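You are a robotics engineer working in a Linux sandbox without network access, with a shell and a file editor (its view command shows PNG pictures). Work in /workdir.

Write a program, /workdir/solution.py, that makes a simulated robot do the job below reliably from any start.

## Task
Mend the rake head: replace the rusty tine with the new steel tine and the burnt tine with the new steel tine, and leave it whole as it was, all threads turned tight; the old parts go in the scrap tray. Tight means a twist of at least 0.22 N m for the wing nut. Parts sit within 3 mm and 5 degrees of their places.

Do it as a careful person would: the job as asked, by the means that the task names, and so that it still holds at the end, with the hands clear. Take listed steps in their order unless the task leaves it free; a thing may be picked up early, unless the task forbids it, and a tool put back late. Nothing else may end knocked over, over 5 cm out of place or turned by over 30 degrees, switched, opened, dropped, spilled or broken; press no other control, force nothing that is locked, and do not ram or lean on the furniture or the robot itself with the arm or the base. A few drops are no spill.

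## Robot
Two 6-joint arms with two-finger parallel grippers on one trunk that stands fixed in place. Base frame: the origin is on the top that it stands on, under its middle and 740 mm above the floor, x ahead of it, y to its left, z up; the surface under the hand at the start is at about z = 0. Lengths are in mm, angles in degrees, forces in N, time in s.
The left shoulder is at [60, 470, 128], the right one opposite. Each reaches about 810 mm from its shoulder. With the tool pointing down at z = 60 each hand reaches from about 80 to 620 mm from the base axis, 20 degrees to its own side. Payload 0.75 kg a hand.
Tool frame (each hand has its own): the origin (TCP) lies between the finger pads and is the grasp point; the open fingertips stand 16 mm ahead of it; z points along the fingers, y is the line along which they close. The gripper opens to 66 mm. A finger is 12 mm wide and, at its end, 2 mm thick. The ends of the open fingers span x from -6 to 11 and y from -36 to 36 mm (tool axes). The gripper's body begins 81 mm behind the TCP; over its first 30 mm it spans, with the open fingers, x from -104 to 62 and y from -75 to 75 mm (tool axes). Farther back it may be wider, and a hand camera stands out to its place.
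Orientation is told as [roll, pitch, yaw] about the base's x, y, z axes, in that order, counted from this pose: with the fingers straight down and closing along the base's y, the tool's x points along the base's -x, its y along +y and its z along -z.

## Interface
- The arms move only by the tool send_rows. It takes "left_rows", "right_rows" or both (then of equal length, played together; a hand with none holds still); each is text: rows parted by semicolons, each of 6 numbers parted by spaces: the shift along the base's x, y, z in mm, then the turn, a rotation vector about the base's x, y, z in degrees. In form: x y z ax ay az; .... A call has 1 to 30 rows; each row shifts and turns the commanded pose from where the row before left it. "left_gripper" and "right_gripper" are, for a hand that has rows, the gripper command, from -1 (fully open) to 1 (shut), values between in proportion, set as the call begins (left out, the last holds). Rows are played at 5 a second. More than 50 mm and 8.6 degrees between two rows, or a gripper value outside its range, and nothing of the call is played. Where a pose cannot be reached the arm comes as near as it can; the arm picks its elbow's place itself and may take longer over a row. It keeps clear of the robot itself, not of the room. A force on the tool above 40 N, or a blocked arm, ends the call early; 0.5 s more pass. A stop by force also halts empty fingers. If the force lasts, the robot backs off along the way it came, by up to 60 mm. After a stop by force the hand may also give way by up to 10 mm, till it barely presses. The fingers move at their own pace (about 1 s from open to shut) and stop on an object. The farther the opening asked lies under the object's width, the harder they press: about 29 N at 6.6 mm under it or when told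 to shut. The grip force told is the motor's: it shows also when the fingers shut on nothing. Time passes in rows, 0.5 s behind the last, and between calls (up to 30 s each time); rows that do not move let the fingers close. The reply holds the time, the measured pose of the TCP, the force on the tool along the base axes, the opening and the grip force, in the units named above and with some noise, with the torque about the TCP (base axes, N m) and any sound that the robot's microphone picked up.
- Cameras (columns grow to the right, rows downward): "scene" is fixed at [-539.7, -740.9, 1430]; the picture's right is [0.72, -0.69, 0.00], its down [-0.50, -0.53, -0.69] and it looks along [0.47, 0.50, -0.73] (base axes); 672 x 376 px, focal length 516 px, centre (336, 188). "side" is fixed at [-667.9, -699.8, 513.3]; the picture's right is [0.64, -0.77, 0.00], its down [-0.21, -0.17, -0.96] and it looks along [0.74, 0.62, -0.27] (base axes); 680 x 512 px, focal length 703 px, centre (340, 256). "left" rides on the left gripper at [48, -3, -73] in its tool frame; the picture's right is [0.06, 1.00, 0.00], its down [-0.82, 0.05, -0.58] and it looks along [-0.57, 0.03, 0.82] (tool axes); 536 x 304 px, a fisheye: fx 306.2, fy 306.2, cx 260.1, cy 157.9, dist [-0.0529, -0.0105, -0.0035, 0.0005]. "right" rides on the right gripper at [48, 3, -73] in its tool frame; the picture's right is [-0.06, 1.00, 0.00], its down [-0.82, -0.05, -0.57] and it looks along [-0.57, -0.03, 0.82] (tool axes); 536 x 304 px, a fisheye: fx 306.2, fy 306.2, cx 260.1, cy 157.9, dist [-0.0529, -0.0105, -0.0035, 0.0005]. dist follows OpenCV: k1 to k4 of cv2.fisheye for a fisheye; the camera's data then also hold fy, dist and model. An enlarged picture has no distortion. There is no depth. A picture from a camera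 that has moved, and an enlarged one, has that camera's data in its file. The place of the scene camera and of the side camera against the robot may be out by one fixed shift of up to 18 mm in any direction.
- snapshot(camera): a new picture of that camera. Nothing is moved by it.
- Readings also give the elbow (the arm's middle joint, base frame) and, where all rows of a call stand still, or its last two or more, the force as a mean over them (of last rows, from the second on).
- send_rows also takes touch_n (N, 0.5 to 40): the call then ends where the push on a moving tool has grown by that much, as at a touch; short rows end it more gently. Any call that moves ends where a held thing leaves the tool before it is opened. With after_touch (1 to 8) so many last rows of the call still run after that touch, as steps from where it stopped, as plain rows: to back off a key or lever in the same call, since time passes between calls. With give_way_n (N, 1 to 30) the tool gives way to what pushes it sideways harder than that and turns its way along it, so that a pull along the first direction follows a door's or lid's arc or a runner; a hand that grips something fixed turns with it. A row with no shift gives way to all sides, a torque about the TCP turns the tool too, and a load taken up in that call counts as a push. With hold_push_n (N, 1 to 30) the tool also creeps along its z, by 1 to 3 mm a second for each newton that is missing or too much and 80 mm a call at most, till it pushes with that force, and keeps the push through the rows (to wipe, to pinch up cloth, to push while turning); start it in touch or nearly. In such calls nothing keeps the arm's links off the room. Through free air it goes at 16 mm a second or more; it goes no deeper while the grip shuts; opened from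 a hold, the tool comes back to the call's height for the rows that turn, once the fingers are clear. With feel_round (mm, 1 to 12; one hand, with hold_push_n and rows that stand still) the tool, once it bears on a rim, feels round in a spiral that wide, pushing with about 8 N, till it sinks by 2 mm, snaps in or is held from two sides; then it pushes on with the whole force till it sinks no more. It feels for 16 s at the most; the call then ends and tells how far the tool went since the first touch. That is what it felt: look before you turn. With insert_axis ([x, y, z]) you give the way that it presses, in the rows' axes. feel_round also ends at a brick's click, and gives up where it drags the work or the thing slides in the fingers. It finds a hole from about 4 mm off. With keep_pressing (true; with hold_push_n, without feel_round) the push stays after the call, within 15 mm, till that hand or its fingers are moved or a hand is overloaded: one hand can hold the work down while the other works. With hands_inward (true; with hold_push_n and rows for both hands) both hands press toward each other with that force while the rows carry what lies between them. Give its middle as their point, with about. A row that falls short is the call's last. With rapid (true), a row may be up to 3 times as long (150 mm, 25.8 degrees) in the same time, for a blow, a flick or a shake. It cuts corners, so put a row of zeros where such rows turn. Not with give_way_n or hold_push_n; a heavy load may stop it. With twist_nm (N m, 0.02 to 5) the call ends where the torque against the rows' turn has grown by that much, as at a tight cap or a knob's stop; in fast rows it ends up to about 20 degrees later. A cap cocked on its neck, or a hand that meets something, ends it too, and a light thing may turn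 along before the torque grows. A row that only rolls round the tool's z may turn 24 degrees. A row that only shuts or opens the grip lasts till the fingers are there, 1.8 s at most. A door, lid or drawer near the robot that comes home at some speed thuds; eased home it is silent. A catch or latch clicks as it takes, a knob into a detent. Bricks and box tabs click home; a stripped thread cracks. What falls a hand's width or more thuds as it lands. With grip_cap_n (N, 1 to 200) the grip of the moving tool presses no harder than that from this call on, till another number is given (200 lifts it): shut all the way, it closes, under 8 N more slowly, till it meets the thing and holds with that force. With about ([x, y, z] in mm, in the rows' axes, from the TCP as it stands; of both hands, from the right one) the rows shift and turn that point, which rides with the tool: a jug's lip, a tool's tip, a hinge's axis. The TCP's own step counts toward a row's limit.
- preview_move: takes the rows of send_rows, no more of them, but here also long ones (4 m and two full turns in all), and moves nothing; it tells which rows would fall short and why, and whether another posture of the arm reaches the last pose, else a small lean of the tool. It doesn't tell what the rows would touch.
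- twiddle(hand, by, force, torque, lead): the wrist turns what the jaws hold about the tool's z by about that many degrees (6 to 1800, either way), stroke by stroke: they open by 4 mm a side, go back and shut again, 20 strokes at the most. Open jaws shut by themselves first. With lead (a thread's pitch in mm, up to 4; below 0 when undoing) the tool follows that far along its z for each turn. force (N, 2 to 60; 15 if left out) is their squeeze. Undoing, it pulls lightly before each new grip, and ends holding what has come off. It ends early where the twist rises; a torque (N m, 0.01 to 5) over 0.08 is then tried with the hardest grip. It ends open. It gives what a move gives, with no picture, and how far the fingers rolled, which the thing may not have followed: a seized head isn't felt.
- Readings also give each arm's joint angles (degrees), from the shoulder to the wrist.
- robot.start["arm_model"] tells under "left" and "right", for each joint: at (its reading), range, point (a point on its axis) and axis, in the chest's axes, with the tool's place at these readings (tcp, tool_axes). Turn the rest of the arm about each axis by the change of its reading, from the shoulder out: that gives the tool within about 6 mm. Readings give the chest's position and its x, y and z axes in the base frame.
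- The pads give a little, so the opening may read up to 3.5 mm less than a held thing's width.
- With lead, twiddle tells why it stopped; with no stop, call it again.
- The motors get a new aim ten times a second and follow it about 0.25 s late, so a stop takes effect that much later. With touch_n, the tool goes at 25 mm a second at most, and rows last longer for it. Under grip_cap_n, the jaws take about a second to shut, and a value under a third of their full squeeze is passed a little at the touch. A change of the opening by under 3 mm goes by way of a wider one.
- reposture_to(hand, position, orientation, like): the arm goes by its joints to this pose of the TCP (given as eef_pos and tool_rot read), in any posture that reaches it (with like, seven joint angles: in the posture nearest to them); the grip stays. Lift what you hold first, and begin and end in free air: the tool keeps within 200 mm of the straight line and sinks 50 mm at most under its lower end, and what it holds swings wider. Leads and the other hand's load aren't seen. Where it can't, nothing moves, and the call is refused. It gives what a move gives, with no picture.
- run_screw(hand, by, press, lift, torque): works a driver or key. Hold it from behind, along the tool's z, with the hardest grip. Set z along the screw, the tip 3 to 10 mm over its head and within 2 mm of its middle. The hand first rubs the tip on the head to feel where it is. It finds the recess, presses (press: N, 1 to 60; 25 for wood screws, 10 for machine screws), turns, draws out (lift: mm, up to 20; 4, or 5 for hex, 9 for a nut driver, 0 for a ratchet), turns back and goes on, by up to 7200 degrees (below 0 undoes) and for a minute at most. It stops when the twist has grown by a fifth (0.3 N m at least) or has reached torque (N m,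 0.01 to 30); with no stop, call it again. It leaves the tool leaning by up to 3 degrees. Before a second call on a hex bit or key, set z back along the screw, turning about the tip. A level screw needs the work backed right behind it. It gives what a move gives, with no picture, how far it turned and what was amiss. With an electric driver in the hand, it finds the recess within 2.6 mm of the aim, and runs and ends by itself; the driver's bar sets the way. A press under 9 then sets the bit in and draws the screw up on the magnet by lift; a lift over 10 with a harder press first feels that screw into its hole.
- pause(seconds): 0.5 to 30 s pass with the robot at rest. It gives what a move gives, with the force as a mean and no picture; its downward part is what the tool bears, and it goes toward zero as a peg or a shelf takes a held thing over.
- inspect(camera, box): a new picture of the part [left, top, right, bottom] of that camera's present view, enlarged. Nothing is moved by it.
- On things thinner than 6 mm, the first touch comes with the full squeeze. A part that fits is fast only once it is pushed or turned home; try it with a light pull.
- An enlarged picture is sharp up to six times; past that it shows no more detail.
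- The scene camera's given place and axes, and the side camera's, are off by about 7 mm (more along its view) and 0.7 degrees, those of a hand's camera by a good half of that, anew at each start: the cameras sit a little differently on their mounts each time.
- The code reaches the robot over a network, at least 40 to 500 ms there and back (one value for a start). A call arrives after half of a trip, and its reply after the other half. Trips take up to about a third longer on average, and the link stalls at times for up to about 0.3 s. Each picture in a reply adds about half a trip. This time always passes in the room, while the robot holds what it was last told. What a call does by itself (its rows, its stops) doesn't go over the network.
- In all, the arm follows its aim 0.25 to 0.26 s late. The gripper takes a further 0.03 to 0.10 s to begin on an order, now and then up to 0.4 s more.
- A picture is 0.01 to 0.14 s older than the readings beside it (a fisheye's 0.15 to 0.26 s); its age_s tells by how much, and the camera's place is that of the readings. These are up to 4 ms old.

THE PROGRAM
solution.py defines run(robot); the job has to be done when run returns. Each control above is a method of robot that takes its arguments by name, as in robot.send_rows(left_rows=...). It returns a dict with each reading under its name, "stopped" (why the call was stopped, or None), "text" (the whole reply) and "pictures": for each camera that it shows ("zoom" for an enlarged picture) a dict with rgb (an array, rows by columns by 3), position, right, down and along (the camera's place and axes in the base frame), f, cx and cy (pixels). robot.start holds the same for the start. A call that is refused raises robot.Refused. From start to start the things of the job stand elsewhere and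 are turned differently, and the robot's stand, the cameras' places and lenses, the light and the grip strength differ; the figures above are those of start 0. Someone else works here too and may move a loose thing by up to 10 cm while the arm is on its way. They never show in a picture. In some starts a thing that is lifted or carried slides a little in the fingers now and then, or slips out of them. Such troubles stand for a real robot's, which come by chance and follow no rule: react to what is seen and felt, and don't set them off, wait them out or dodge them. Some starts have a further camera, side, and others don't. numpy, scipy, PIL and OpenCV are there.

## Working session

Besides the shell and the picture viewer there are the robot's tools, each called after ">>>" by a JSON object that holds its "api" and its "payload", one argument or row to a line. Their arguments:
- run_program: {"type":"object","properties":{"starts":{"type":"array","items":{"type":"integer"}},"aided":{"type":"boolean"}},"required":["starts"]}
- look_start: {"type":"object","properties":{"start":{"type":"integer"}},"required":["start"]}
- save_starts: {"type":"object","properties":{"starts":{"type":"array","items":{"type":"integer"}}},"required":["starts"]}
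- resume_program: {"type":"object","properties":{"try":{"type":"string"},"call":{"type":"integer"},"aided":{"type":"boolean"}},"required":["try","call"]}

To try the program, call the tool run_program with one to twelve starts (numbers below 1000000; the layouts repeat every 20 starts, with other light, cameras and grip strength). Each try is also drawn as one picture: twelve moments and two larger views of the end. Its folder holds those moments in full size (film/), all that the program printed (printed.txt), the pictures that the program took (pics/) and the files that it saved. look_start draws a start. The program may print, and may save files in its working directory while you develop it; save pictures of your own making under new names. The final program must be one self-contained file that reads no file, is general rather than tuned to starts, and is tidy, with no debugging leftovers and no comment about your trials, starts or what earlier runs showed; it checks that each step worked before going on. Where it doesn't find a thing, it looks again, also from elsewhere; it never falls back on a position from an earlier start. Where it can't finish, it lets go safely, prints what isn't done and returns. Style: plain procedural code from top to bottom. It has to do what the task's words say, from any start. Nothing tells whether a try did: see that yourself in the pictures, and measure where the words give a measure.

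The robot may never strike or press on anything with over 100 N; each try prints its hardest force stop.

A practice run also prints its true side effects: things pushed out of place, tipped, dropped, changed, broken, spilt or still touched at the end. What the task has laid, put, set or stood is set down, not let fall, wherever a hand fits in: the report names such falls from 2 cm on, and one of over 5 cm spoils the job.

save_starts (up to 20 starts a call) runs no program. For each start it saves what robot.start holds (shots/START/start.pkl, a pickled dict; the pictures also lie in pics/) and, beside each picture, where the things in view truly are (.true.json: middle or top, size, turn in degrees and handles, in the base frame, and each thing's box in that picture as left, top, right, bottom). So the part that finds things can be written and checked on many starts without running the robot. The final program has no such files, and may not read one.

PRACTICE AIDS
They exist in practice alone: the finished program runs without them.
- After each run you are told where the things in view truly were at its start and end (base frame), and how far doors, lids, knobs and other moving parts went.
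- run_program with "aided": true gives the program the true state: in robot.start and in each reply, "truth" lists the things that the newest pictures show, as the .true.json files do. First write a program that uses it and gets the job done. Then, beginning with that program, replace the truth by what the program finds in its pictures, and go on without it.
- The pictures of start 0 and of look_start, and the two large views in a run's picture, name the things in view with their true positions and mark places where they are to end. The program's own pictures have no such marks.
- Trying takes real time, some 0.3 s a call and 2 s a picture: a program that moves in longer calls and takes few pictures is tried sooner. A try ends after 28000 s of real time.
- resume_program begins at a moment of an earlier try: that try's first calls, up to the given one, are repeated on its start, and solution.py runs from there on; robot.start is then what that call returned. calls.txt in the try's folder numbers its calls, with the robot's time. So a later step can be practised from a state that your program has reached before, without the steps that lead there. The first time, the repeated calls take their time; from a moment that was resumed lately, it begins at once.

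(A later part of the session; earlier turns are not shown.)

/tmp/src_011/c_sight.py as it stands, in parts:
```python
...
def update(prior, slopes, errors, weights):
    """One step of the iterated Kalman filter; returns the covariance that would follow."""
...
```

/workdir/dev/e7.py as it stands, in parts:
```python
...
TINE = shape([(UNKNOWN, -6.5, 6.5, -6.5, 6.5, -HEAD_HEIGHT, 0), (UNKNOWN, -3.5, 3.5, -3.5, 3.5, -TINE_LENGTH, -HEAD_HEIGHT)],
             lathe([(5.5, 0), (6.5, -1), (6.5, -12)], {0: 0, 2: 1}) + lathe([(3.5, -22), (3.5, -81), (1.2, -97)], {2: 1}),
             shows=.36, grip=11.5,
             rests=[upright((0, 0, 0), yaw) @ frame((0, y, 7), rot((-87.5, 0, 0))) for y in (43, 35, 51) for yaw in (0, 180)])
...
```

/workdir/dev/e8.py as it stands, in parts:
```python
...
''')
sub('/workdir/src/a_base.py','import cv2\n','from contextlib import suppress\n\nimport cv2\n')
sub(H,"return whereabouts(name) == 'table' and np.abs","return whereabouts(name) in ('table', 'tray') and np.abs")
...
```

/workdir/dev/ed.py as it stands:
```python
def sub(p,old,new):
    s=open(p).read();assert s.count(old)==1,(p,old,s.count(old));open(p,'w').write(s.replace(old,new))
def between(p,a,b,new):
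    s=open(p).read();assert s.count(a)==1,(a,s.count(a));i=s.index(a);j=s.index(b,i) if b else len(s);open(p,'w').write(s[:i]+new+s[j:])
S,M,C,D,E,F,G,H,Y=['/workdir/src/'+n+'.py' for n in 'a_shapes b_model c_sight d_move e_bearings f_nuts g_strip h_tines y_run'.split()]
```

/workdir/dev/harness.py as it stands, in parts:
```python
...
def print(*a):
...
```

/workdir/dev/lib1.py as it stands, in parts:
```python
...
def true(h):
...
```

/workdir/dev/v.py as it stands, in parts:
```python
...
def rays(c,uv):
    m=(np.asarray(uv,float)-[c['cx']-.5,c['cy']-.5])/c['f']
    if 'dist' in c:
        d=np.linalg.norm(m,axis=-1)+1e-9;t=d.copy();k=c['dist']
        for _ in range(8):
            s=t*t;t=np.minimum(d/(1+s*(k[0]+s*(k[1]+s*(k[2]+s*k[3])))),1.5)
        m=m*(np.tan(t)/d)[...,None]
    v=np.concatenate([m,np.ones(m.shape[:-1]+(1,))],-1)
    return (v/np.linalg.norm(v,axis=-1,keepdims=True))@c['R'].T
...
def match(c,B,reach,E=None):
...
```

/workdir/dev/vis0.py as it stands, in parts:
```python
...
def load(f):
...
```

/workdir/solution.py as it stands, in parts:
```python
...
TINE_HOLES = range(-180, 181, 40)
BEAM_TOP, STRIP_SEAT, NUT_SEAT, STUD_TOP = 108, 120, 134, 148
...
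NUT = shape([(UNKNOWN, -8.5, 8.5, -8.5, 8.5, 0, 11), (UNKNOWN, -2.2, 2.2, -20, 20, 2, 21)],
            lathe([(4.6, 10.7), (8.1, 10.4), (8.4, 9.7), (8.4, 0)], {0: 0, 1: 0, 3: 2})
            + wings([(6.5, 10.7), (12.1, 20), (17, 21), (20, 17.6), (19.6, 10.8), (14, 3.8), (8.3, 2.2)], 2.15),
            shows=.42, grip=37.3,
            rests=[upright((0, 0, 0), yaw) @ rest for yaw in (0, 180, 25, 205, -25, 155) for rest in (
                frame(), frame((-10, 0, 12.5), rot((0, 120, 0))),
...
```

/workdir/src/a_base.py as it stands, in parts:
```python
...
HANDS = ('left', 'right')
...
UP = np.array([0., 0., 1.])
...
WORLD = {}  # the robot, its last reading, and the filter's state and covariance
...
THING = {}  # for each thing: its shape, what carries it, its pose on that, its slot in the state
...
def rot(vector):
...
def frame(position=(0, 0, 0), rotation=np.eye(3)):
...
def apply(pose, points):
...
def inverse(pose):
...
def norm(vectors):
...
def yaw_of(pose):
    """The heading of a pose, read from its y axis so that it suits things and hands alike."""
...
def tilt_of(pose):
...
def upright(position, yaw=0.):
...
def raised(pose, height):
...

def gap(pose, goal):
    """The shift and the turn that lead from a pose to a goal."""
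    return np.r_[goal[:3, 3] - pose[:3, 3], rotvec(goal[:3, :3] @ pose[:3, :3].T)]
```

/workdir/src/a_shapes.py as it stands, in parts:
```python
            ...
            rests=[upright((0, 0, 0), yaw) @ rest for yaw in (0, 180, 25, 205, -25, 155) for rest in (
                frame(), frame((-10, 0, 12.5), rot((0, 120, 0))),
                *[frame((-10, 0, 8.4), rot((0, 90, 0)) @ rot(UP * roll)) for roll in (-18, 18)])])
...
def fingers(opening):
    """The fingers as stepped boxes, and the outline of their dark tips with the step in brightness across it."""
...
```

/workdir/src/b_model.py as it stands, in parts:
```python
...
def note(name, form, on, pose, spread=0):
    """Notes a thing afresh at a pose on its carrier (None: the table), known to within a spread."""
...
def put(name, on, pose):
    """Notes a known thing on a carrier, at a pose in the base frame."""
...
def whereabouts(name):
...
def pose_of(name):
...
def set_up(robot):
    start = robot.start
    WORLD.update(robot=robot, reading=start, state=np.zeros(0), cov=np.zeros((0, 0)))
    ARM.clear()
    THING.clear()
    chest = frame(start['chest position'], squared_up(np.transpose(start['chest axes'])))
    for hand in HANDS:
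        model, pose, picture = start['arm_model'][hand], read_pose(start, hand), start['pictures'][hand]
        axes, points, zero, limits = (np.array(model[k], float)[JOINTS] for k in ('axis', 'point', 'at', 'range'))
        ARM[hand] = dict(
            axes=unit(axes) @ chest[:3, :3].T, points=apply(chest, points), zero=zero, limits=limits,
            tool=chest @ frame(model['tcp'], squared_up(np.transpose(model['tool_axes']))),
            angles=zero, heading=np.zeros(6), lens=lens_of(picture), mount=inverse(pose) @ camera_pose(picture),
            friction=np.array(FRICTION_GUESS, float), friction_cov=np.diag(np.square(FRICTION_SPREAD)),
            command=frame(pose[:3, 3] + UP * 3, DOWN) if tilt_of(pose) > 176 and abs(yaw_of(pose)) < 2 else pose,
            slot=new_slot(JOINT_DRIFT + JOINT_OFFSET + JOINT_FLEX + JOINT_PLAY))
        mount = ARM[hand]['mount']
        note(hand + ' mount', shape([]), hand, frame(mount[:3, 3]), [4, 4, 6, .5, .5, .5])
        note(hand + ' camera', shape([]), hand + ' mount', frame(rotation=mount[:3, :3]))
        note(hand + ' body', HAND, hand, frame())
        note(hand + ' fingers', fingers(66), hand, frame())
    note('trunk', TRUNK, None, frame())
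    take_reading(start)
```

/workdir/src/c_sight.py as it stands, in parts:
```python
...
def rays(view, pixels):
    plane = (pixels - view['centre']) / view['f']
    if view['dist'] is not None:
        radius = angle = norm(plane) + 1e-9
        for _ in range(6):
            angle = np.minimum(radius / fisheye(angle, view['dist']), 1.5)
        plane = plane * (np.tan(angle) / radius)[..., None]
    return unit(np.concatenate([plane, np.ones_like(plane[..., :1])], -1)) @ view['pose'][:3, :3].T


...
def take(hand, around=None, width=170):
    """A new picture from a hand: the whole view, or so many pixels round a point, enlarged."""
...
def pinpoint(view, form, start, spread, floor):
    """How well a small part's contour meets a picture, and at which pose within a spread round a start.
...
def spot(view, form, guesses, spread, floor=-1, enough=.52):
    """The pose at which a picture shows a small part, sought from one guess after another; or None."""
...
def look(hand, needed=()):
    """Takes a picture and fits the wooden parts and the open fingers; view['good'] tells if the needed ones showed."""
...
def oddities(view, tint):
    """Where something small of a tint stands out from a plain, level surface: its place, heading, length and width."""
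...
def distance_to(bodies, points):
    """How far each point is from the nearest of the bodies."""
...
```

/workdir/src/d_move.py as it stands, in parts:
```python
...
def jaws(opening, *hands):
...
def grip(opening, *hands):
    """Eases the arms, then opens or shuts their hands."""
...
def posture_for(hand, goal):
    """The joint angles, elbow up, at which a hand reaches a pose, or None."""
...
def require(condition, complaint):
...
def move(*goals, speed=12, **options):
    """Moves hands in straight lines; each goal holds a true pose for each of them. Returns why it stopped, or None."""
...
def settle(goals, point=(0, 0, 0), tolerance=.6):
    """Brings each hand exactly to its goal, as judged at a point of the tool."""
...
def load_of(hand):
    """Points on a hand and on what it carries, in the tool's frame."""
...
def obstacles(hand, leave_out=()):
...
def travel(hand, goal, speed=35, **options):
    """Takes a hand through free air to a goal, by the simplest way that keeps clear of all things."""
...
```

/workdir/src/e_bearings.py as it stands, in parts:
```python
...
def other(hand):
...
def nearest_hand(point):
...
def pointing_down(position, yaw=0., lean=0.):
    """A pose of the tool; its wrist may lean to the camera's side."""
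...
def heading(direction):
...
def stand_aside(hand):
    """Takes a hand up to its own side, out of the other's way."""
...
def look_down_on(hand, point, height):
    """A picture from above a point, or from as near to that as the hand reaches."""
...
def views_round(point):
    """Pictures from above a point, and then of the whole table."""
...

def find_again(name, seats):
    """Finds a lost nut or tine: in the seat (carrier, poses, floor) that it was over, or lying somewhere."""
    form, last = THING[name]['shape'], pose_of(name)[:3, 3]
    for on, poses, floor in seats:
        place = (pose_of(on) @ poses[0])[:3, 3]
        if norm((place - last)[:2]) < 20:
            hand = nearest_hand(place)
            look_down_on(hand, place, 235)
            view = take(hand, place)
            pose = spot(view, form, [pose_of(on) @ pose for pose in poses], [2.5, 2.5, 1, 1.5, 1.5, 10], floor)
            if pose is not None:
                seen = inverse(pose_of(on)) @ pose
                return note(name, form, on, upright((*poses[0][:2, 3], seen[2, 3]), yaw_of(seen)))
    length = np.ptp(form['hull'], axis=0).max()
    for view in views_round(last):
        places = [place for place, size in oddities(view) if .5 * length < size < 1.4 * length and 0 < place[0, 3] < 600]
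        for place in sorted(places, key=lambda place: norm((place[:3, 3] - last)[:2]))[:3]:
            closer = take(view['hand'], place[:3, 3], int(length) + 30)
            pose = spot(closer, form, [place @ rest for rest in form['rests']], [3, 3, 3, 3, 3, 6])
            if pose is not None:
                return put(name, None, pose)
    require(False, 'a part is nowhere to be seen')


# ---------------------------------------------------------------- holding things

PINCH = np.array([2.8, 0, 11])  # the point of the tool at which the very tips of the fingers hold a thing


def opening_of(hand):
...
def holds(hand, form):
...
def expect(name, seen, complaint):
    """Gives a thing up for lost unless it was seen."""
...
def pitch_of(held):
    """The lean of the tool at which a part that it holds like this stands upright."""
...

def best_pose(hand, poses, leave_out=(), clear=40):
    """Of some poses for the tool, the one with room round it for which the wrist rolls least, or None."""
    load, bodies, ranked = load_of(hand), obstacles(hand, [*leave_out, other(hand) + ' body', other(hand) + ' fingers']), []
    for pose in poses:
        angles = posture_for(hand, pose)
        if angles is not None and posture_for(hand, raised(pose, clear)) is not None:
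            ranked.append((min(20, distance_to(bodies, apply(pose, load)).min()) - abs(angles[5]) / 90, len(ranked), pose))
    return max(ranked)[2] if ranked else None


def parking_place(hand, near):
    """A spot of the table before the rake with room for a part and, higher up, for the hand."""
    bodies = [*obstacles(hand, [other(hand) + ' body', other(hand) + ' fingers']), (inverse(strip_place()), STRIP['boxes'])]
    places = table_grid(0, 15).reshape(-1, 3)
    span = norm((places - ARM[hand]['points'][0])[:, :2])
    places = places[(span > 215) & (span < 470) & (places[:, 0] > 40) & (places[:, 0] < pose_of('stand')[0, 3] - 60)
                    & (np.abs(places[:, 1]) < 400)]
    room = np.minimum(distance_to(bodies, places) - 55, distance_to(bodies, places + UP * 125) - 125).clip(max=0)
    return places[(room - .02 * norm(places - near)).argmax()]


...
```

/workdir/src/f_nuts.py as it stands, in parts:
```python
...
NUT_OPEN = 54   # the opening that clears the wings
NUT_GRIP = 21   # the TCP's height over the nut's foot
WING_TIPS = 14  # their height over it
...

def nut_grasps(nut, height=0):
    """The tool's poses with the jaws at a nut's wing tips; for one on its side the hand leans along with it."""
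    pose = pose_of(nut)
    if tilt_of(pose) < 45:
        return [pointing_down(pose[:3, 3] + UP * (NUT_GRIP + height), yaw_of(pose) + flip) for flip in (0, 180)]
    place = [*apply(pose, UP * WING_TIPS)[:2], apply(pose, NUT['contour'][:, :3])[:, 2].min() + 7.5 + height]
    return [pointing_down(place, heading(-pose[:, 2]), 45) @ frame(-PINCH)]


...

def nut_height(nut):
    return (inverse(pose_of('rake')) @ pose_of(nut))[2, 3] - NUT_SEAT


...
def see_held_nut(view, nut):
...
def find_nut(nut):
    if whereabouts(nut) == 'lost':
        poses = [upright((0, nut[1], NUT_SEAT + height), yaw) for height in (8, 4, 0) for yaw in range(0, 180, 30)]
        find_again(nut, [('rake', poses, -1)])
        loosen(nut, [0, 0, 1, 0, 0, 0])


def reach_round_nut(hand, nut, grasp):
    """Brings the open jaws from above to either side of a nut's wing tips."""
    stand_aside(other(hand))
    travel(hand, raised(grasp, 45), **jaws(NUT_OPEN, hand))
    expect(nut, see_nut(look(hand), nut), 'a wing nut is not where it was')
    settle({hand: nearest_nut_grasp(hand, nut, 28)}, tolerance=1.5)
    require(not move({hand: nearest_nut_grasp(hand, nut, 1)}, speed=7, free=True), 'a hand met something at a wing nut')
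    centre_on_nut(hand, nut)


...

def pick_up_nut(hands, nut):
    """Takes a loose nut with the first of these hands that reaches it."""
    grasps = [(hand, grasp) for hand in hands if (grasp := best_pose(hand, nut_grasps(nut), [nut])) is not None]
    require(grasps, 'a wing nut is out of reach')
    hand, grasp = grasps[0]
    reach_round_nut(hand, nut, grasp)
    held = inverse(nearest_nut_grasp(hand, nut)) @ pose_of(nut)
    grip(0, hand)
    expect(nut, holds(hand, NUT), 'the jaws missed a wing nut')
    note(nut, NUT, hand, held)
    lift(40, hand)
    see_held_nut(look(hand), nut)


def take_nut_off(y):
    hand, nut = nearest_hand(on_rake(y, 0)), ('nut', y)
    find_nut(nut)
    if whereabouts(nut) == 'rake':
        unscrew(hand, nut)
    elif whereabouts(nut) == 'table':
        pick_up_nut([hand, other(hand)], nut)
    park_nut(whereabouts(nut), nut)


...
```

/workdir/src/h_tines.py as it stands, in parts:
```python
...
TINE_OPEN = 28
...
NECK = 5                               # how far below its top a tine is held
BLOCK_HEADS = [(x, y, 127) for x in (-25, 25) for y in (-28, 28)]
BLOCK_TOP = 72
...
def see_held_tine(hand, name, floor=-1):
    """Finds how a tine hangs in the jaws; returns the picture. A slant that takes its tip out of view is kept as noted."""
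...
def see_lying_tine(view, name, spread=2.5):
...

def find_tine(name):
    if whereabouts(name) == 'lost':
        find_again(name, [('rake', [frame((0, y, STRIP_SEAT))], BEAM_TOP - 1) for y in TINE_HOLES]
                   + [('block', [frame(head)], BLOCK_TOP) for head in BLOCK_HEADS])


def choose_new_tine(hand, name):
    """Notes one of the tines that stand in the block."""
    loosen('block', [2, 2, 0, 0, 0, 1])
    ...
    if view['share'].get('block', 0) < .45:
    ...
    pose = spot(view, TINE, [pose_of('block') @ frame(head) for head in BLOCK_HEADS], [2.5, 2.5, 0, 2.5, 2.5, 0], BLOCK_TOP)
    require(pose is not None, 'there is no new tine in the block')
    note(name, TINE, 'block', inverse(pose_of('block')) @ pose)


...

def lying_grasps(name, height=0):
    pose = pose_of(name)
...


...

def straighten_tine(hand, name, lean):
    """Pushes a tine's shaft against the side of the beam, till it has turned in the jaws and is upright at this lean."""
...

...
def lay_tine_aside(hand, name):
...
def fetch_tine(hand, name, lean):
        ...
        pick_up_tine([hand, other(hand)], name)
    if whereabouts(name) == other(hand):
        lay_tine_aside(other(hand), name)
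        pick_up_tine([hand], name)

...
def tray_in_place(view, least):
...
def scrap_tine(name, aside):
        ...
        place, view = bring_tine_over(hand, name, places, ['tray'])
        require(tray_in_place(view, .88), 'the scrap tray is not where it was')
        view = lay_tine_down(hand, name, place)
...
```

```bash
cd /workdir; python3 - <<'E'
import json,glob,collections
c=collections.Counter()
for f in glob.glob('shots/*/pics/*scene*.true.json'):
    d=json.load(open(f)); 
    for t in (d if isinstance(d,list) else d.get('things',d)): c[t['name'] if isinstance(t,dict) else t]+=1
print(c)
E
grep -h "spot.*TINE" runs/015_start6[05]/trace.txt | cut -c1-100 | head -40; grep -h -A3 "lay_tine_down" runs/017*/trace.txt | head -0; for s in 100 104 107 114; do awk '/lay_tine_down/{p=1} p&&/spot/{print; p=0}' runs/017_start$s/trace.txt | cut -c1-150; done
```

```text
Counter({'steel tine': 164, 'wing nut': 60, 'keeper strip': 20, 'rusty tine': 18, 'burnt tine': 17, 'scrap tray': 16, 'rake beam': 6, 'leaflet': 2})
   9 spot view9 TINE FOUND 0.55 of 1 <282.7 420.1 127.0 y0.7 t3.6> shift [1.28 0.82 0.  ] [-0.71  3.
  11   spot view11 TINE FOUND 0.46 of 1 <284.0 421.0 127.0 y0.4 t0.6> shift [-0.69  0.61  0.  ] [ 0.
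  14   spot view14 TINE FOUND 0.46 of 1 <284.7 419.5 127.0 y0.3 t2.3> shift [ 0.32 -1.52  0.  ] [ 2.
  20  spot view20 TINE FOUND 0.55 of 6 <283.8 420.9 183.2 y-89.9 t3.0> shift [-0.06 -0.02  1.76] [-0
  22  spot view22 TINE FOUND 0.41 of 6 <103.8 107.1 150.3 y90.0 t1.7> shift [-0.71 -0.05 -0.68] [ 0.
  30  spot view30 TINE FOUND 0.66 of 1 <102.7 208.6 8.8 y89.9 t87.3> shift [-1.64  0.74  6.66] [ 0.1
  33   spot view33 TINE FOUND 0.73 of 1 <103.5 208.4 7.1 y90.0 t87.7> shift [ 1.72 -0.8  -0.21] [-0.
  37   spot view37 TINE FOUND 0.69 of 1 <103.3 207.7 7.2 y90.2 t87.5> shift [-0.11  0.17 -0.71] [-0.
   7 spot view7 TINE FOUND 0.59 of 1 <241.3 421.9 127.0 y0.6 t1.9> shift [1.96 0.8  0.  ] [ 0.83 -1.
   9   spot view9 TINE FOUND 0.57 of 1 <242.1 422.8 127.0 y0.5 t2.4> shift [-0.62  0.6   0.  ] [-2.7
  11   spot view11 TINE FOUND 0.49 of 1 <242.0 421.6 127.0 y0.7 t2.9> shift [-0.24 -0.84  0.  ] [ 4.
  18  spot view18 TINE FOUND 0.57 of 6 <239.4 422.8 181.8 y-88.8 t3.4> shift [-0.3  -0.   -0.47] [ 0
  20  spot view20 TINE FOUND 0.62 of 6 <57.9 217.8 151.3 y-89.6 t1.1> shift [-0.06  0.25 -1.05] [-0.
  28  spot view28 TINE FOUND 0.68 of 1 <62.3 125.2 2.2 y-89.1 t86.4> shift [4.78 0.92 0.63] [-0.87 -
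  31   spot view31 TINE FOUND 0.80 of 1 <60.9 123.9 3.9 y-90.5 t85.1> shift [-1.68 -1.39  1.35] [ 1.
  35   spot view35 TINE FOUND 0.81 of 1 <61.1 124.0 4.8 y-90.2 t85.5> shift [-0.86  0.24  0.01] [-0.
  40   spot view40 TINE FOUND 0.45 of 6 <61.8 127.1 120.6 y-90.3 t27.6> shift [-1.42  0.15 -0.54] [-
  63  spot view63 TINE FOUND 0.47 of 6 <152.7 152.2 224.0 y-89.8 t27.2> shift [-0.74  0.    0.45] [ 
  78  spot view78 TINE FOUND 0.49 of 6 <66.6 184.6 8.1 y112.0 t88.7> shift [ 3.72 -1.1  -0.75] [-1.2
  80   spot view80 TINE FOUND 0.73 of 1 <68.3 183.3 6.6 y120.3 t87.3> shift [-2.06  1.45 -0.52] [ 1.
  82   spot view82 TINE FOUND 0.79 of 1 <68.0 182.7 5.1 y123.2 t85.5> shift [-0.3   1.51  0.51] [ 1.
 278   spot view278 TINE FOUND 0.66 of 1 <336.7 -219.6 10.7 y89.2 t86.7> shift [ 0.13  2.81 -2.39] [ 0.8  -0.84  0.  ]
 335   spot view335 TINE FOUND 0.66 of 1 <295.8 -219.4 9.0 y88.1 t90.0> shift [ 1.71  2.05 -4.16] [ 1.93  2.54 -0.  ]
 274   spot view274 TINE FOUND 0.58 of 1 <351.0 -321.8 10.8 y88.3 t87.3> shift [ 0.21 -5.53  2.1 ] [ 1.72 -0.21 -0.  ]
 332   spot view332 TINE FOUND 0.52 of 6 <258.6 -283.5 7.2 y73.0 t84.4> shift [ 8.98 -0.17  1.53] [ 3.05  0.25 -1.67]
 269   spot view269 TINE FOUND 0.68 of 1 <332.8 -169.7 10.1 y89.6 t87.3> shift [0.9  0.66 0.82] [ 0.45 -0.17  0.  ]
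 326   spot view326 TINE FOUND 0.68 of 1 <286.0 -170.6 7.9 y89.2 t88.9> shift [3.06 1.4  1.48] [0.78 1.36 0.  ]
 272   spot view272 TINE FOUND 0.57 of 1 <285.5 -176.2 10.8 y88.8 t89.4> shift [0.14 0.82 0.61] [ 1.24  1.86 -0.  ]
 324   spot view324 TINE FOUND 0.61 of 1 <240.5 -173.3 6.7 y89.6 t88.8> shift [4.29 1.58 0.53] [0.4  1.27 0.  ]
```

```bash
cd /workdir/dev; python3 - <<'E'
from ed import *
sub(S,'''frame(), frame((-10, 0, 12.5), rot((0, 120, 0))),''','''frame(), frame((0, 0, 21), rot((0, 180, 0))), frame((-10, 0, 12.5), rot((0, 120, 0))),''')
sub('/workdir/src/a_base.py','''def gap(pose, goal):''','''def backed(pose, distance):
    """A pose of the tool, drawn back along its fingers."""
    return pose @ frame(-UP * distance)


def gap(pose, goal):''')
sub(M,"WORLD.update(robot=robot, reading=start,","WORLD.update(robot=robot, reading=start, finds=[],")
between(E,'def find_again','# ---------------------------------------------------------------- holding things','''def lying_matches(view, form, tint, last):
    """Score and pose of what looks like a lying part in a picture, near to where it was last.

    What is far from there counts for less, and so does a place that was tried before.
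    """
    length, spread = np.ptp(form['hull'], axis=0).max(), [3, 3, 3, 3, 3, 6]
    places = [place for place, long, wide in oddities(view, tint)
              if .45 < long / length < 1.6 and 5.5 < wide < 34 and 0 < place[0, 3] < 600]
    for place in sorted(places, key=lambda place: norm((place[:3, 3] - last)[:2]))[:4]:
        closer = take(view['hand'], place[:3, 3], int(length) + 30)
        pose = spot(closer, form, [place @ rest for rest in form['rests']], spread, enough=.62)
        if pose is not None:
            score, pose = pinpoint(closer, form, pose, spread, -1)
            tries = sum(norm(pose[:3, 3] - find) < 25 for find in WORLD['finds'])
            yield score - .07 * tries - norm((place[:3, 3] - last)[:2]) / 4000, pose


def find_again(name, tint, seats):
    """Finds a lost nut or tine: in the seat (carrier, poses, floor) that it was over, or lying somewhere."""
    form, last, matches = THING[name]['shape'], pose_of(name)[:3, 3], []
    grip(66, *HANDS)
    for on, poses, floor in seats:
        place = (pose_of(on) @ poses[0])[:3, 3]
        if norm((place - last)[:2]) < 20:
            hand = nearest_hand(place)
            look_down_on(hand, place, 235)
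            view = take(hand, place)
            pose = spot(view, form, [pose_of(on) @ pose for pose in poses], [2.5, 2.5, 1, 1.5, 1.5, 10], floor)
            if pose is not None:
                seen = inverse(pose_of(on)) @ pose
                return note(name, form, on, upright((*poses[0][:2, 3], seen[2, 3]), yaw_of(seen)))
    for count, view in enumerate(views_round(last)):
        matches += lying_matches(view, form, tint, last)
        if any(score > .54 - .01 * count for score, _ in matches):
            break
    require(matches, 'a part is nowhere to be seen')
    pose = max(matches, key=lambda match: match[0])[1]
    WORLD['finds'].append(pose[:3, 3])
    put(name, None, pose)


''')
between(E,'def best_pose','def parking_place','''def nearest_pose(hand, poses):
    return min(poses, key=lambda pose: norm(gap(pose_of(hand), pose)[3:]))


def room_at(hand, pose, leave_out):
    """How far a hand and its load would be from all things at a pose."""
    bodies = obstacles(hand, [*leave_out, other(hand) + ' body', other(hand) + ' fingers'])
    return distance_to(bodies, apply(pose, load_of(hand))).min()


def best_pose(hand, poses, leave_out=(), clear=40):
    """Of some poses for the tool, the one with room round it for which the wrist rolls least, or None."""
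    ranked = [(min(20, room_at(hand, pose, leave_out)) - abs(angles[5]) / 90, k) for k, pose in enumerate(poses)
              if (angles := posture_for(hand, pose)) is not None and posture_for(hand, backed(pose, clear)) is not None]
    return poses[max(ranked)[1]] if ranked else None


def choose_grasp(hands, name, grasps, opening):
    """The hand and the grasp for a loose part: from the first pair of grasps with room, else the roomiest of all."""
    grip(opening, *hands)
    options = [(hand, grasp) for hand in hands for pair in zip(grasps[::2], grasps[1::2])
               if (grasp := best_pose(hand, pair, [name], 110)) is not None]
    require(options, 'a part lies out of reach')
    return max(options, key=lambda option: min(5, room_at(*option, [name])))


''')
sub(E,'''PINCH = np.array([2.8, 0, 11])  # the point of the tool at which the very tips of the fingers hold a thing
''','''PINCH = np.array([2.8, 0, 11])  # the point of the tool at which the very tips of the fingers hold a thing
LEANS = (0, 25, 45)             # at which a hand may come at a loose part
''')
between(F,'def nut_grasps','def nut_height','''def nut_grasps(nut):
    """The tool's poses with the jaws at a nut's wing tips, those most nearly along its axis first."""
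    pose = pose_of(nut)
    place, point = apply(pose, UP * WING_TIPS), UP * (NUT_GRIP - WING_TIPS)
    if tilt_of(pose) > 45:
        place[2], point = apply(pose, NUT['contour'][:, :3])[:, 2].min() + 8, PINCH
    grasps = [pointing_down(place, yaw_of(pose) + flip, lean) @ frame(-point)
              for lean in (LEANS if whereabouts(nut) == 'table' else [0]) for flip in (0, 180)]
    return sorted(grasps, key=lambda grasp: grasp[:3, 2] @ pose[:3, 2])


def nearest_nut_grasp(hand, nut, height=0):
    return backed(nearest_pose(hand, nut_grasps(nut)), height)


''')
sub(F,"travel(hand, raised(grasp, 45), **jaws(NUT_OPEN, hand))","travel(hand, backed(grasp, 45), **jaws(NUT_OPEN, hand))")
sub(F,"find_again(nut, [('rake', poses, -1)])","find_again(nut, STEEL, [('rake', poses, -1)])")
between(F,'def pick_up_nut','def take_nut_off','''def pick_up_nut(hands, nut):
    """Takes a loose nut, with the first of these hands if that can be."""
    hand, grasp = choose_grasp(hands, nut, nut_grasps(nut), NUT_OPEN)
    reach_round_nut(hand, nut, grasp)
    held = inverse(nearest_nut_grasp(hand, nut)) @ pose_of(nut)
    grip(0, hand)
    expect(nut, holds(hand, NUT), 'the jaws missed a wing nut')
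    note(nut, NUT, hand, held)
    move({hand: backed(pose_of(hand), 45)})
    see_held_nut(look(hand), nut)


''')
between(H,'def find_tine','def choose_new_tine','''def find_tine(name):
    if whereabouts(name) == 'lost':
        seats = [('rake', [frame((0, y, STRIP_SEAT))], BEAM_TOP - 1) for y in TINE_HOLES]
        seats += [('block', [frame(head)], BLOCK_TOP) for head in BLOCK_HEADS]
        find_again(name, {'rusty tine': RUST, 'burnt tine': SOOT}.get(name, STEEL), seats)


''')
sub(H,'''    require(pose is not None, 'there is no new tine in the block')
    note(name, TINE, 'block', inverse(pose_of('block')) @ pose)
''','''    note(name, TINE, 'block', frame() if pose is None else inverse(pose_of('block')) @ pose)
    expect(name, pose is not None, 'there is no new tine in the block')
''')
between(H,'def lying_grasps','def straighten_tine','''def lying_grasps(name):
    neck, way = apply(pose_of(name), -UP * NECK) + UP, heading(pose_of(name)[:, 2])
    return [pointing_down(neck, way + flip, lean) @ frame(-PINCH) for lean in LEANS for flip in (0, 180)]


def pick_up_tine(hands, name):
    """Takes a lying tine by its head, with the first of these hands if that can be."""
    hand, first = choose_grasp(hands, name, lying_grasps(name), TINE_OPEN)
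    grasp = lambda height: backed(nearest_pose(hand, lying_grasps(name)), height)
    stand_aside(other(hand))
    travel(hand, backed(first, 60))
    for height in (24, 7):
        expect(name, see_lying_tine(look(hand), name), 'a tine is not where it lay')
        settle({hand: grasp(height)}, PINCH, 1)
    move({hand: grasp(0)}, speed=3)
    held = inverse(grasp(0)) @ pose_of(name)
    grip(0, hand)
    expect(name, holds(hand, TINE), 'the jaws missed a tine')
    note(name, TINE, hand, held)
    move({hand: backed(pose_of(hand), 110)}, speed=10)
    see_held_tine(hand, name)


''')
sub(H,'''    if whereabouts(name) == other(hand):
        lay_tine_aside(other(hand), name)
''','''    if whereabouts(name) == other(hand) or abs(pitch_of(THING[name]['pose'])) > 100:
        lay_tine_aside(whereabouts(name), name)
''')
sub(H,"tray_in_place(view, .88)","tray_in_place(view, .84)")
sub(Y,"range(6)","range(8)")
E
grep -n "nut_grasps\|best_pose(" ../src/*.py; (python3 t5.py 0 3 & python3 t5.py 3 7; wait) 2>&1 | tail -30
```

```text
../src/e_bearings.py:209:def best_pose(hand, poses, leave_out=(), clear=40):
../src/e_bearings.py:220:               if (grasp := best_pose(hand, pair, [name], 110)) is not None]
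../src/f_nuts.py:9:def nut_grasps(nut):
../src/f_nuts.py:21:    return backed(nearest_pose(hand, nut_grasps(nut)), height)
../src/f_nuts.py:85:    reach_round_nut(hand, nut, rolled_most_nearly(hand, nut_grasps(nut), -60 * way))
../src/f_nuts.py:155:    tool = best_pose(hand, [standing_pose(nut, place, yaw) for yaw in range(0, 360, 30)])
../src/f_nuts.py:171:    hand, grasp = choose_grasp(hands, nut, nut_grasps(nut), NUT_OPEN)
../src/h_tines.py:150:    start = best_pose(hand, [way[0] for way in ways])
../src/h_tines.py:170:    end = best_pose(hand, ends, leave_out)
../src/y_run.py:6:    tool = best_pose(hand, [pointing_down(place + UP * 20, yaw) for yaw in range(0, 360, 30)], clear=110)
310 100
The rake head is mended.
ok 384 2548 18 [[105.0, -145.0], [105.0, 155.0], [120.0, 245.0]]
310 0
The rake head is mended.
ok 394 2608 19 [[120.0, -235.0], [105.0, 155.0], [120.0, 245.0]]
260 100
The rake head is mended.
ok 386 2562 22 [[60.0, -160.0], [60.0, 170.0], [75.0, 245.0]]
260 50
The rake head is mended.
ok 384 2551 22 [[60.0, -160.0], [60.0, 170.0], [75.0, 245.0]]
310 150
The rake head is mended.
ok 381 2563 20 [[105.0, -145.0], [105.0, 155.0], [120.0, 245.0]]
260 0
The rake head is mended.
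ok 392 2609 22 [[60.0, -160.0], [60.0, 170.0], [75.0, 245.0]]
260 150
The rake head is mended.
ok 382 2582 20 [[60.0, -160.0], [60.0, 170.0], [75.0, 245.0]]
```

```bash
cd /workdir; ls; ls runs | tail -20; cat dev/build.sh; wc -l src/*.py
```

```text
__pycache__
dev
mont.py
pics
runs
shots
solution.py
src
src_bak16
src_bak17
start0
summ.py
012_start31
012_start34
013_start20
013_start24
013_start27
013_start31
014_start40
014_start44
014_start47
014_start51
015_start60
015_start65
016_start106
016_start80
016_start84
016_start87
017_start100
017_start104
017_start107
017_start114
#!/bin/bash
# build.sh final | build.sh dev [resume.pkl|-] [extra.py]
cd /workdir
cat src/[a-y]*.py > solution.py
if [ "$1" != final ]; then
  if [ -n "$2" ] && [ "$2" != - ]; then echo -e "\nRESUME = '$(realpath $2)'" >> solution.py; else echo -e "\nRESUME = None" >> solution.py; fi
  echo "TOP = '$(cat dev/top.txt)'.split()" >> solution.py
  [ -n "$3" ] && cat $3 >> solution.py
  cat dev/harness.py >> solution.py
fi
python3 -m py_compile solution.py && wc -l solution.py
   93 src/a_base.py
  124 src/a_shapes.py
  194 src/b_model.py
  394 src/c_sight.py
  285 src/d_move.py
  241 src/e_bearings.py
  272 src/f_nuts.py
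  169 src/g_strip.py
  291 src/h_tines.py
  102 src/y_run.py
 2165 total
```

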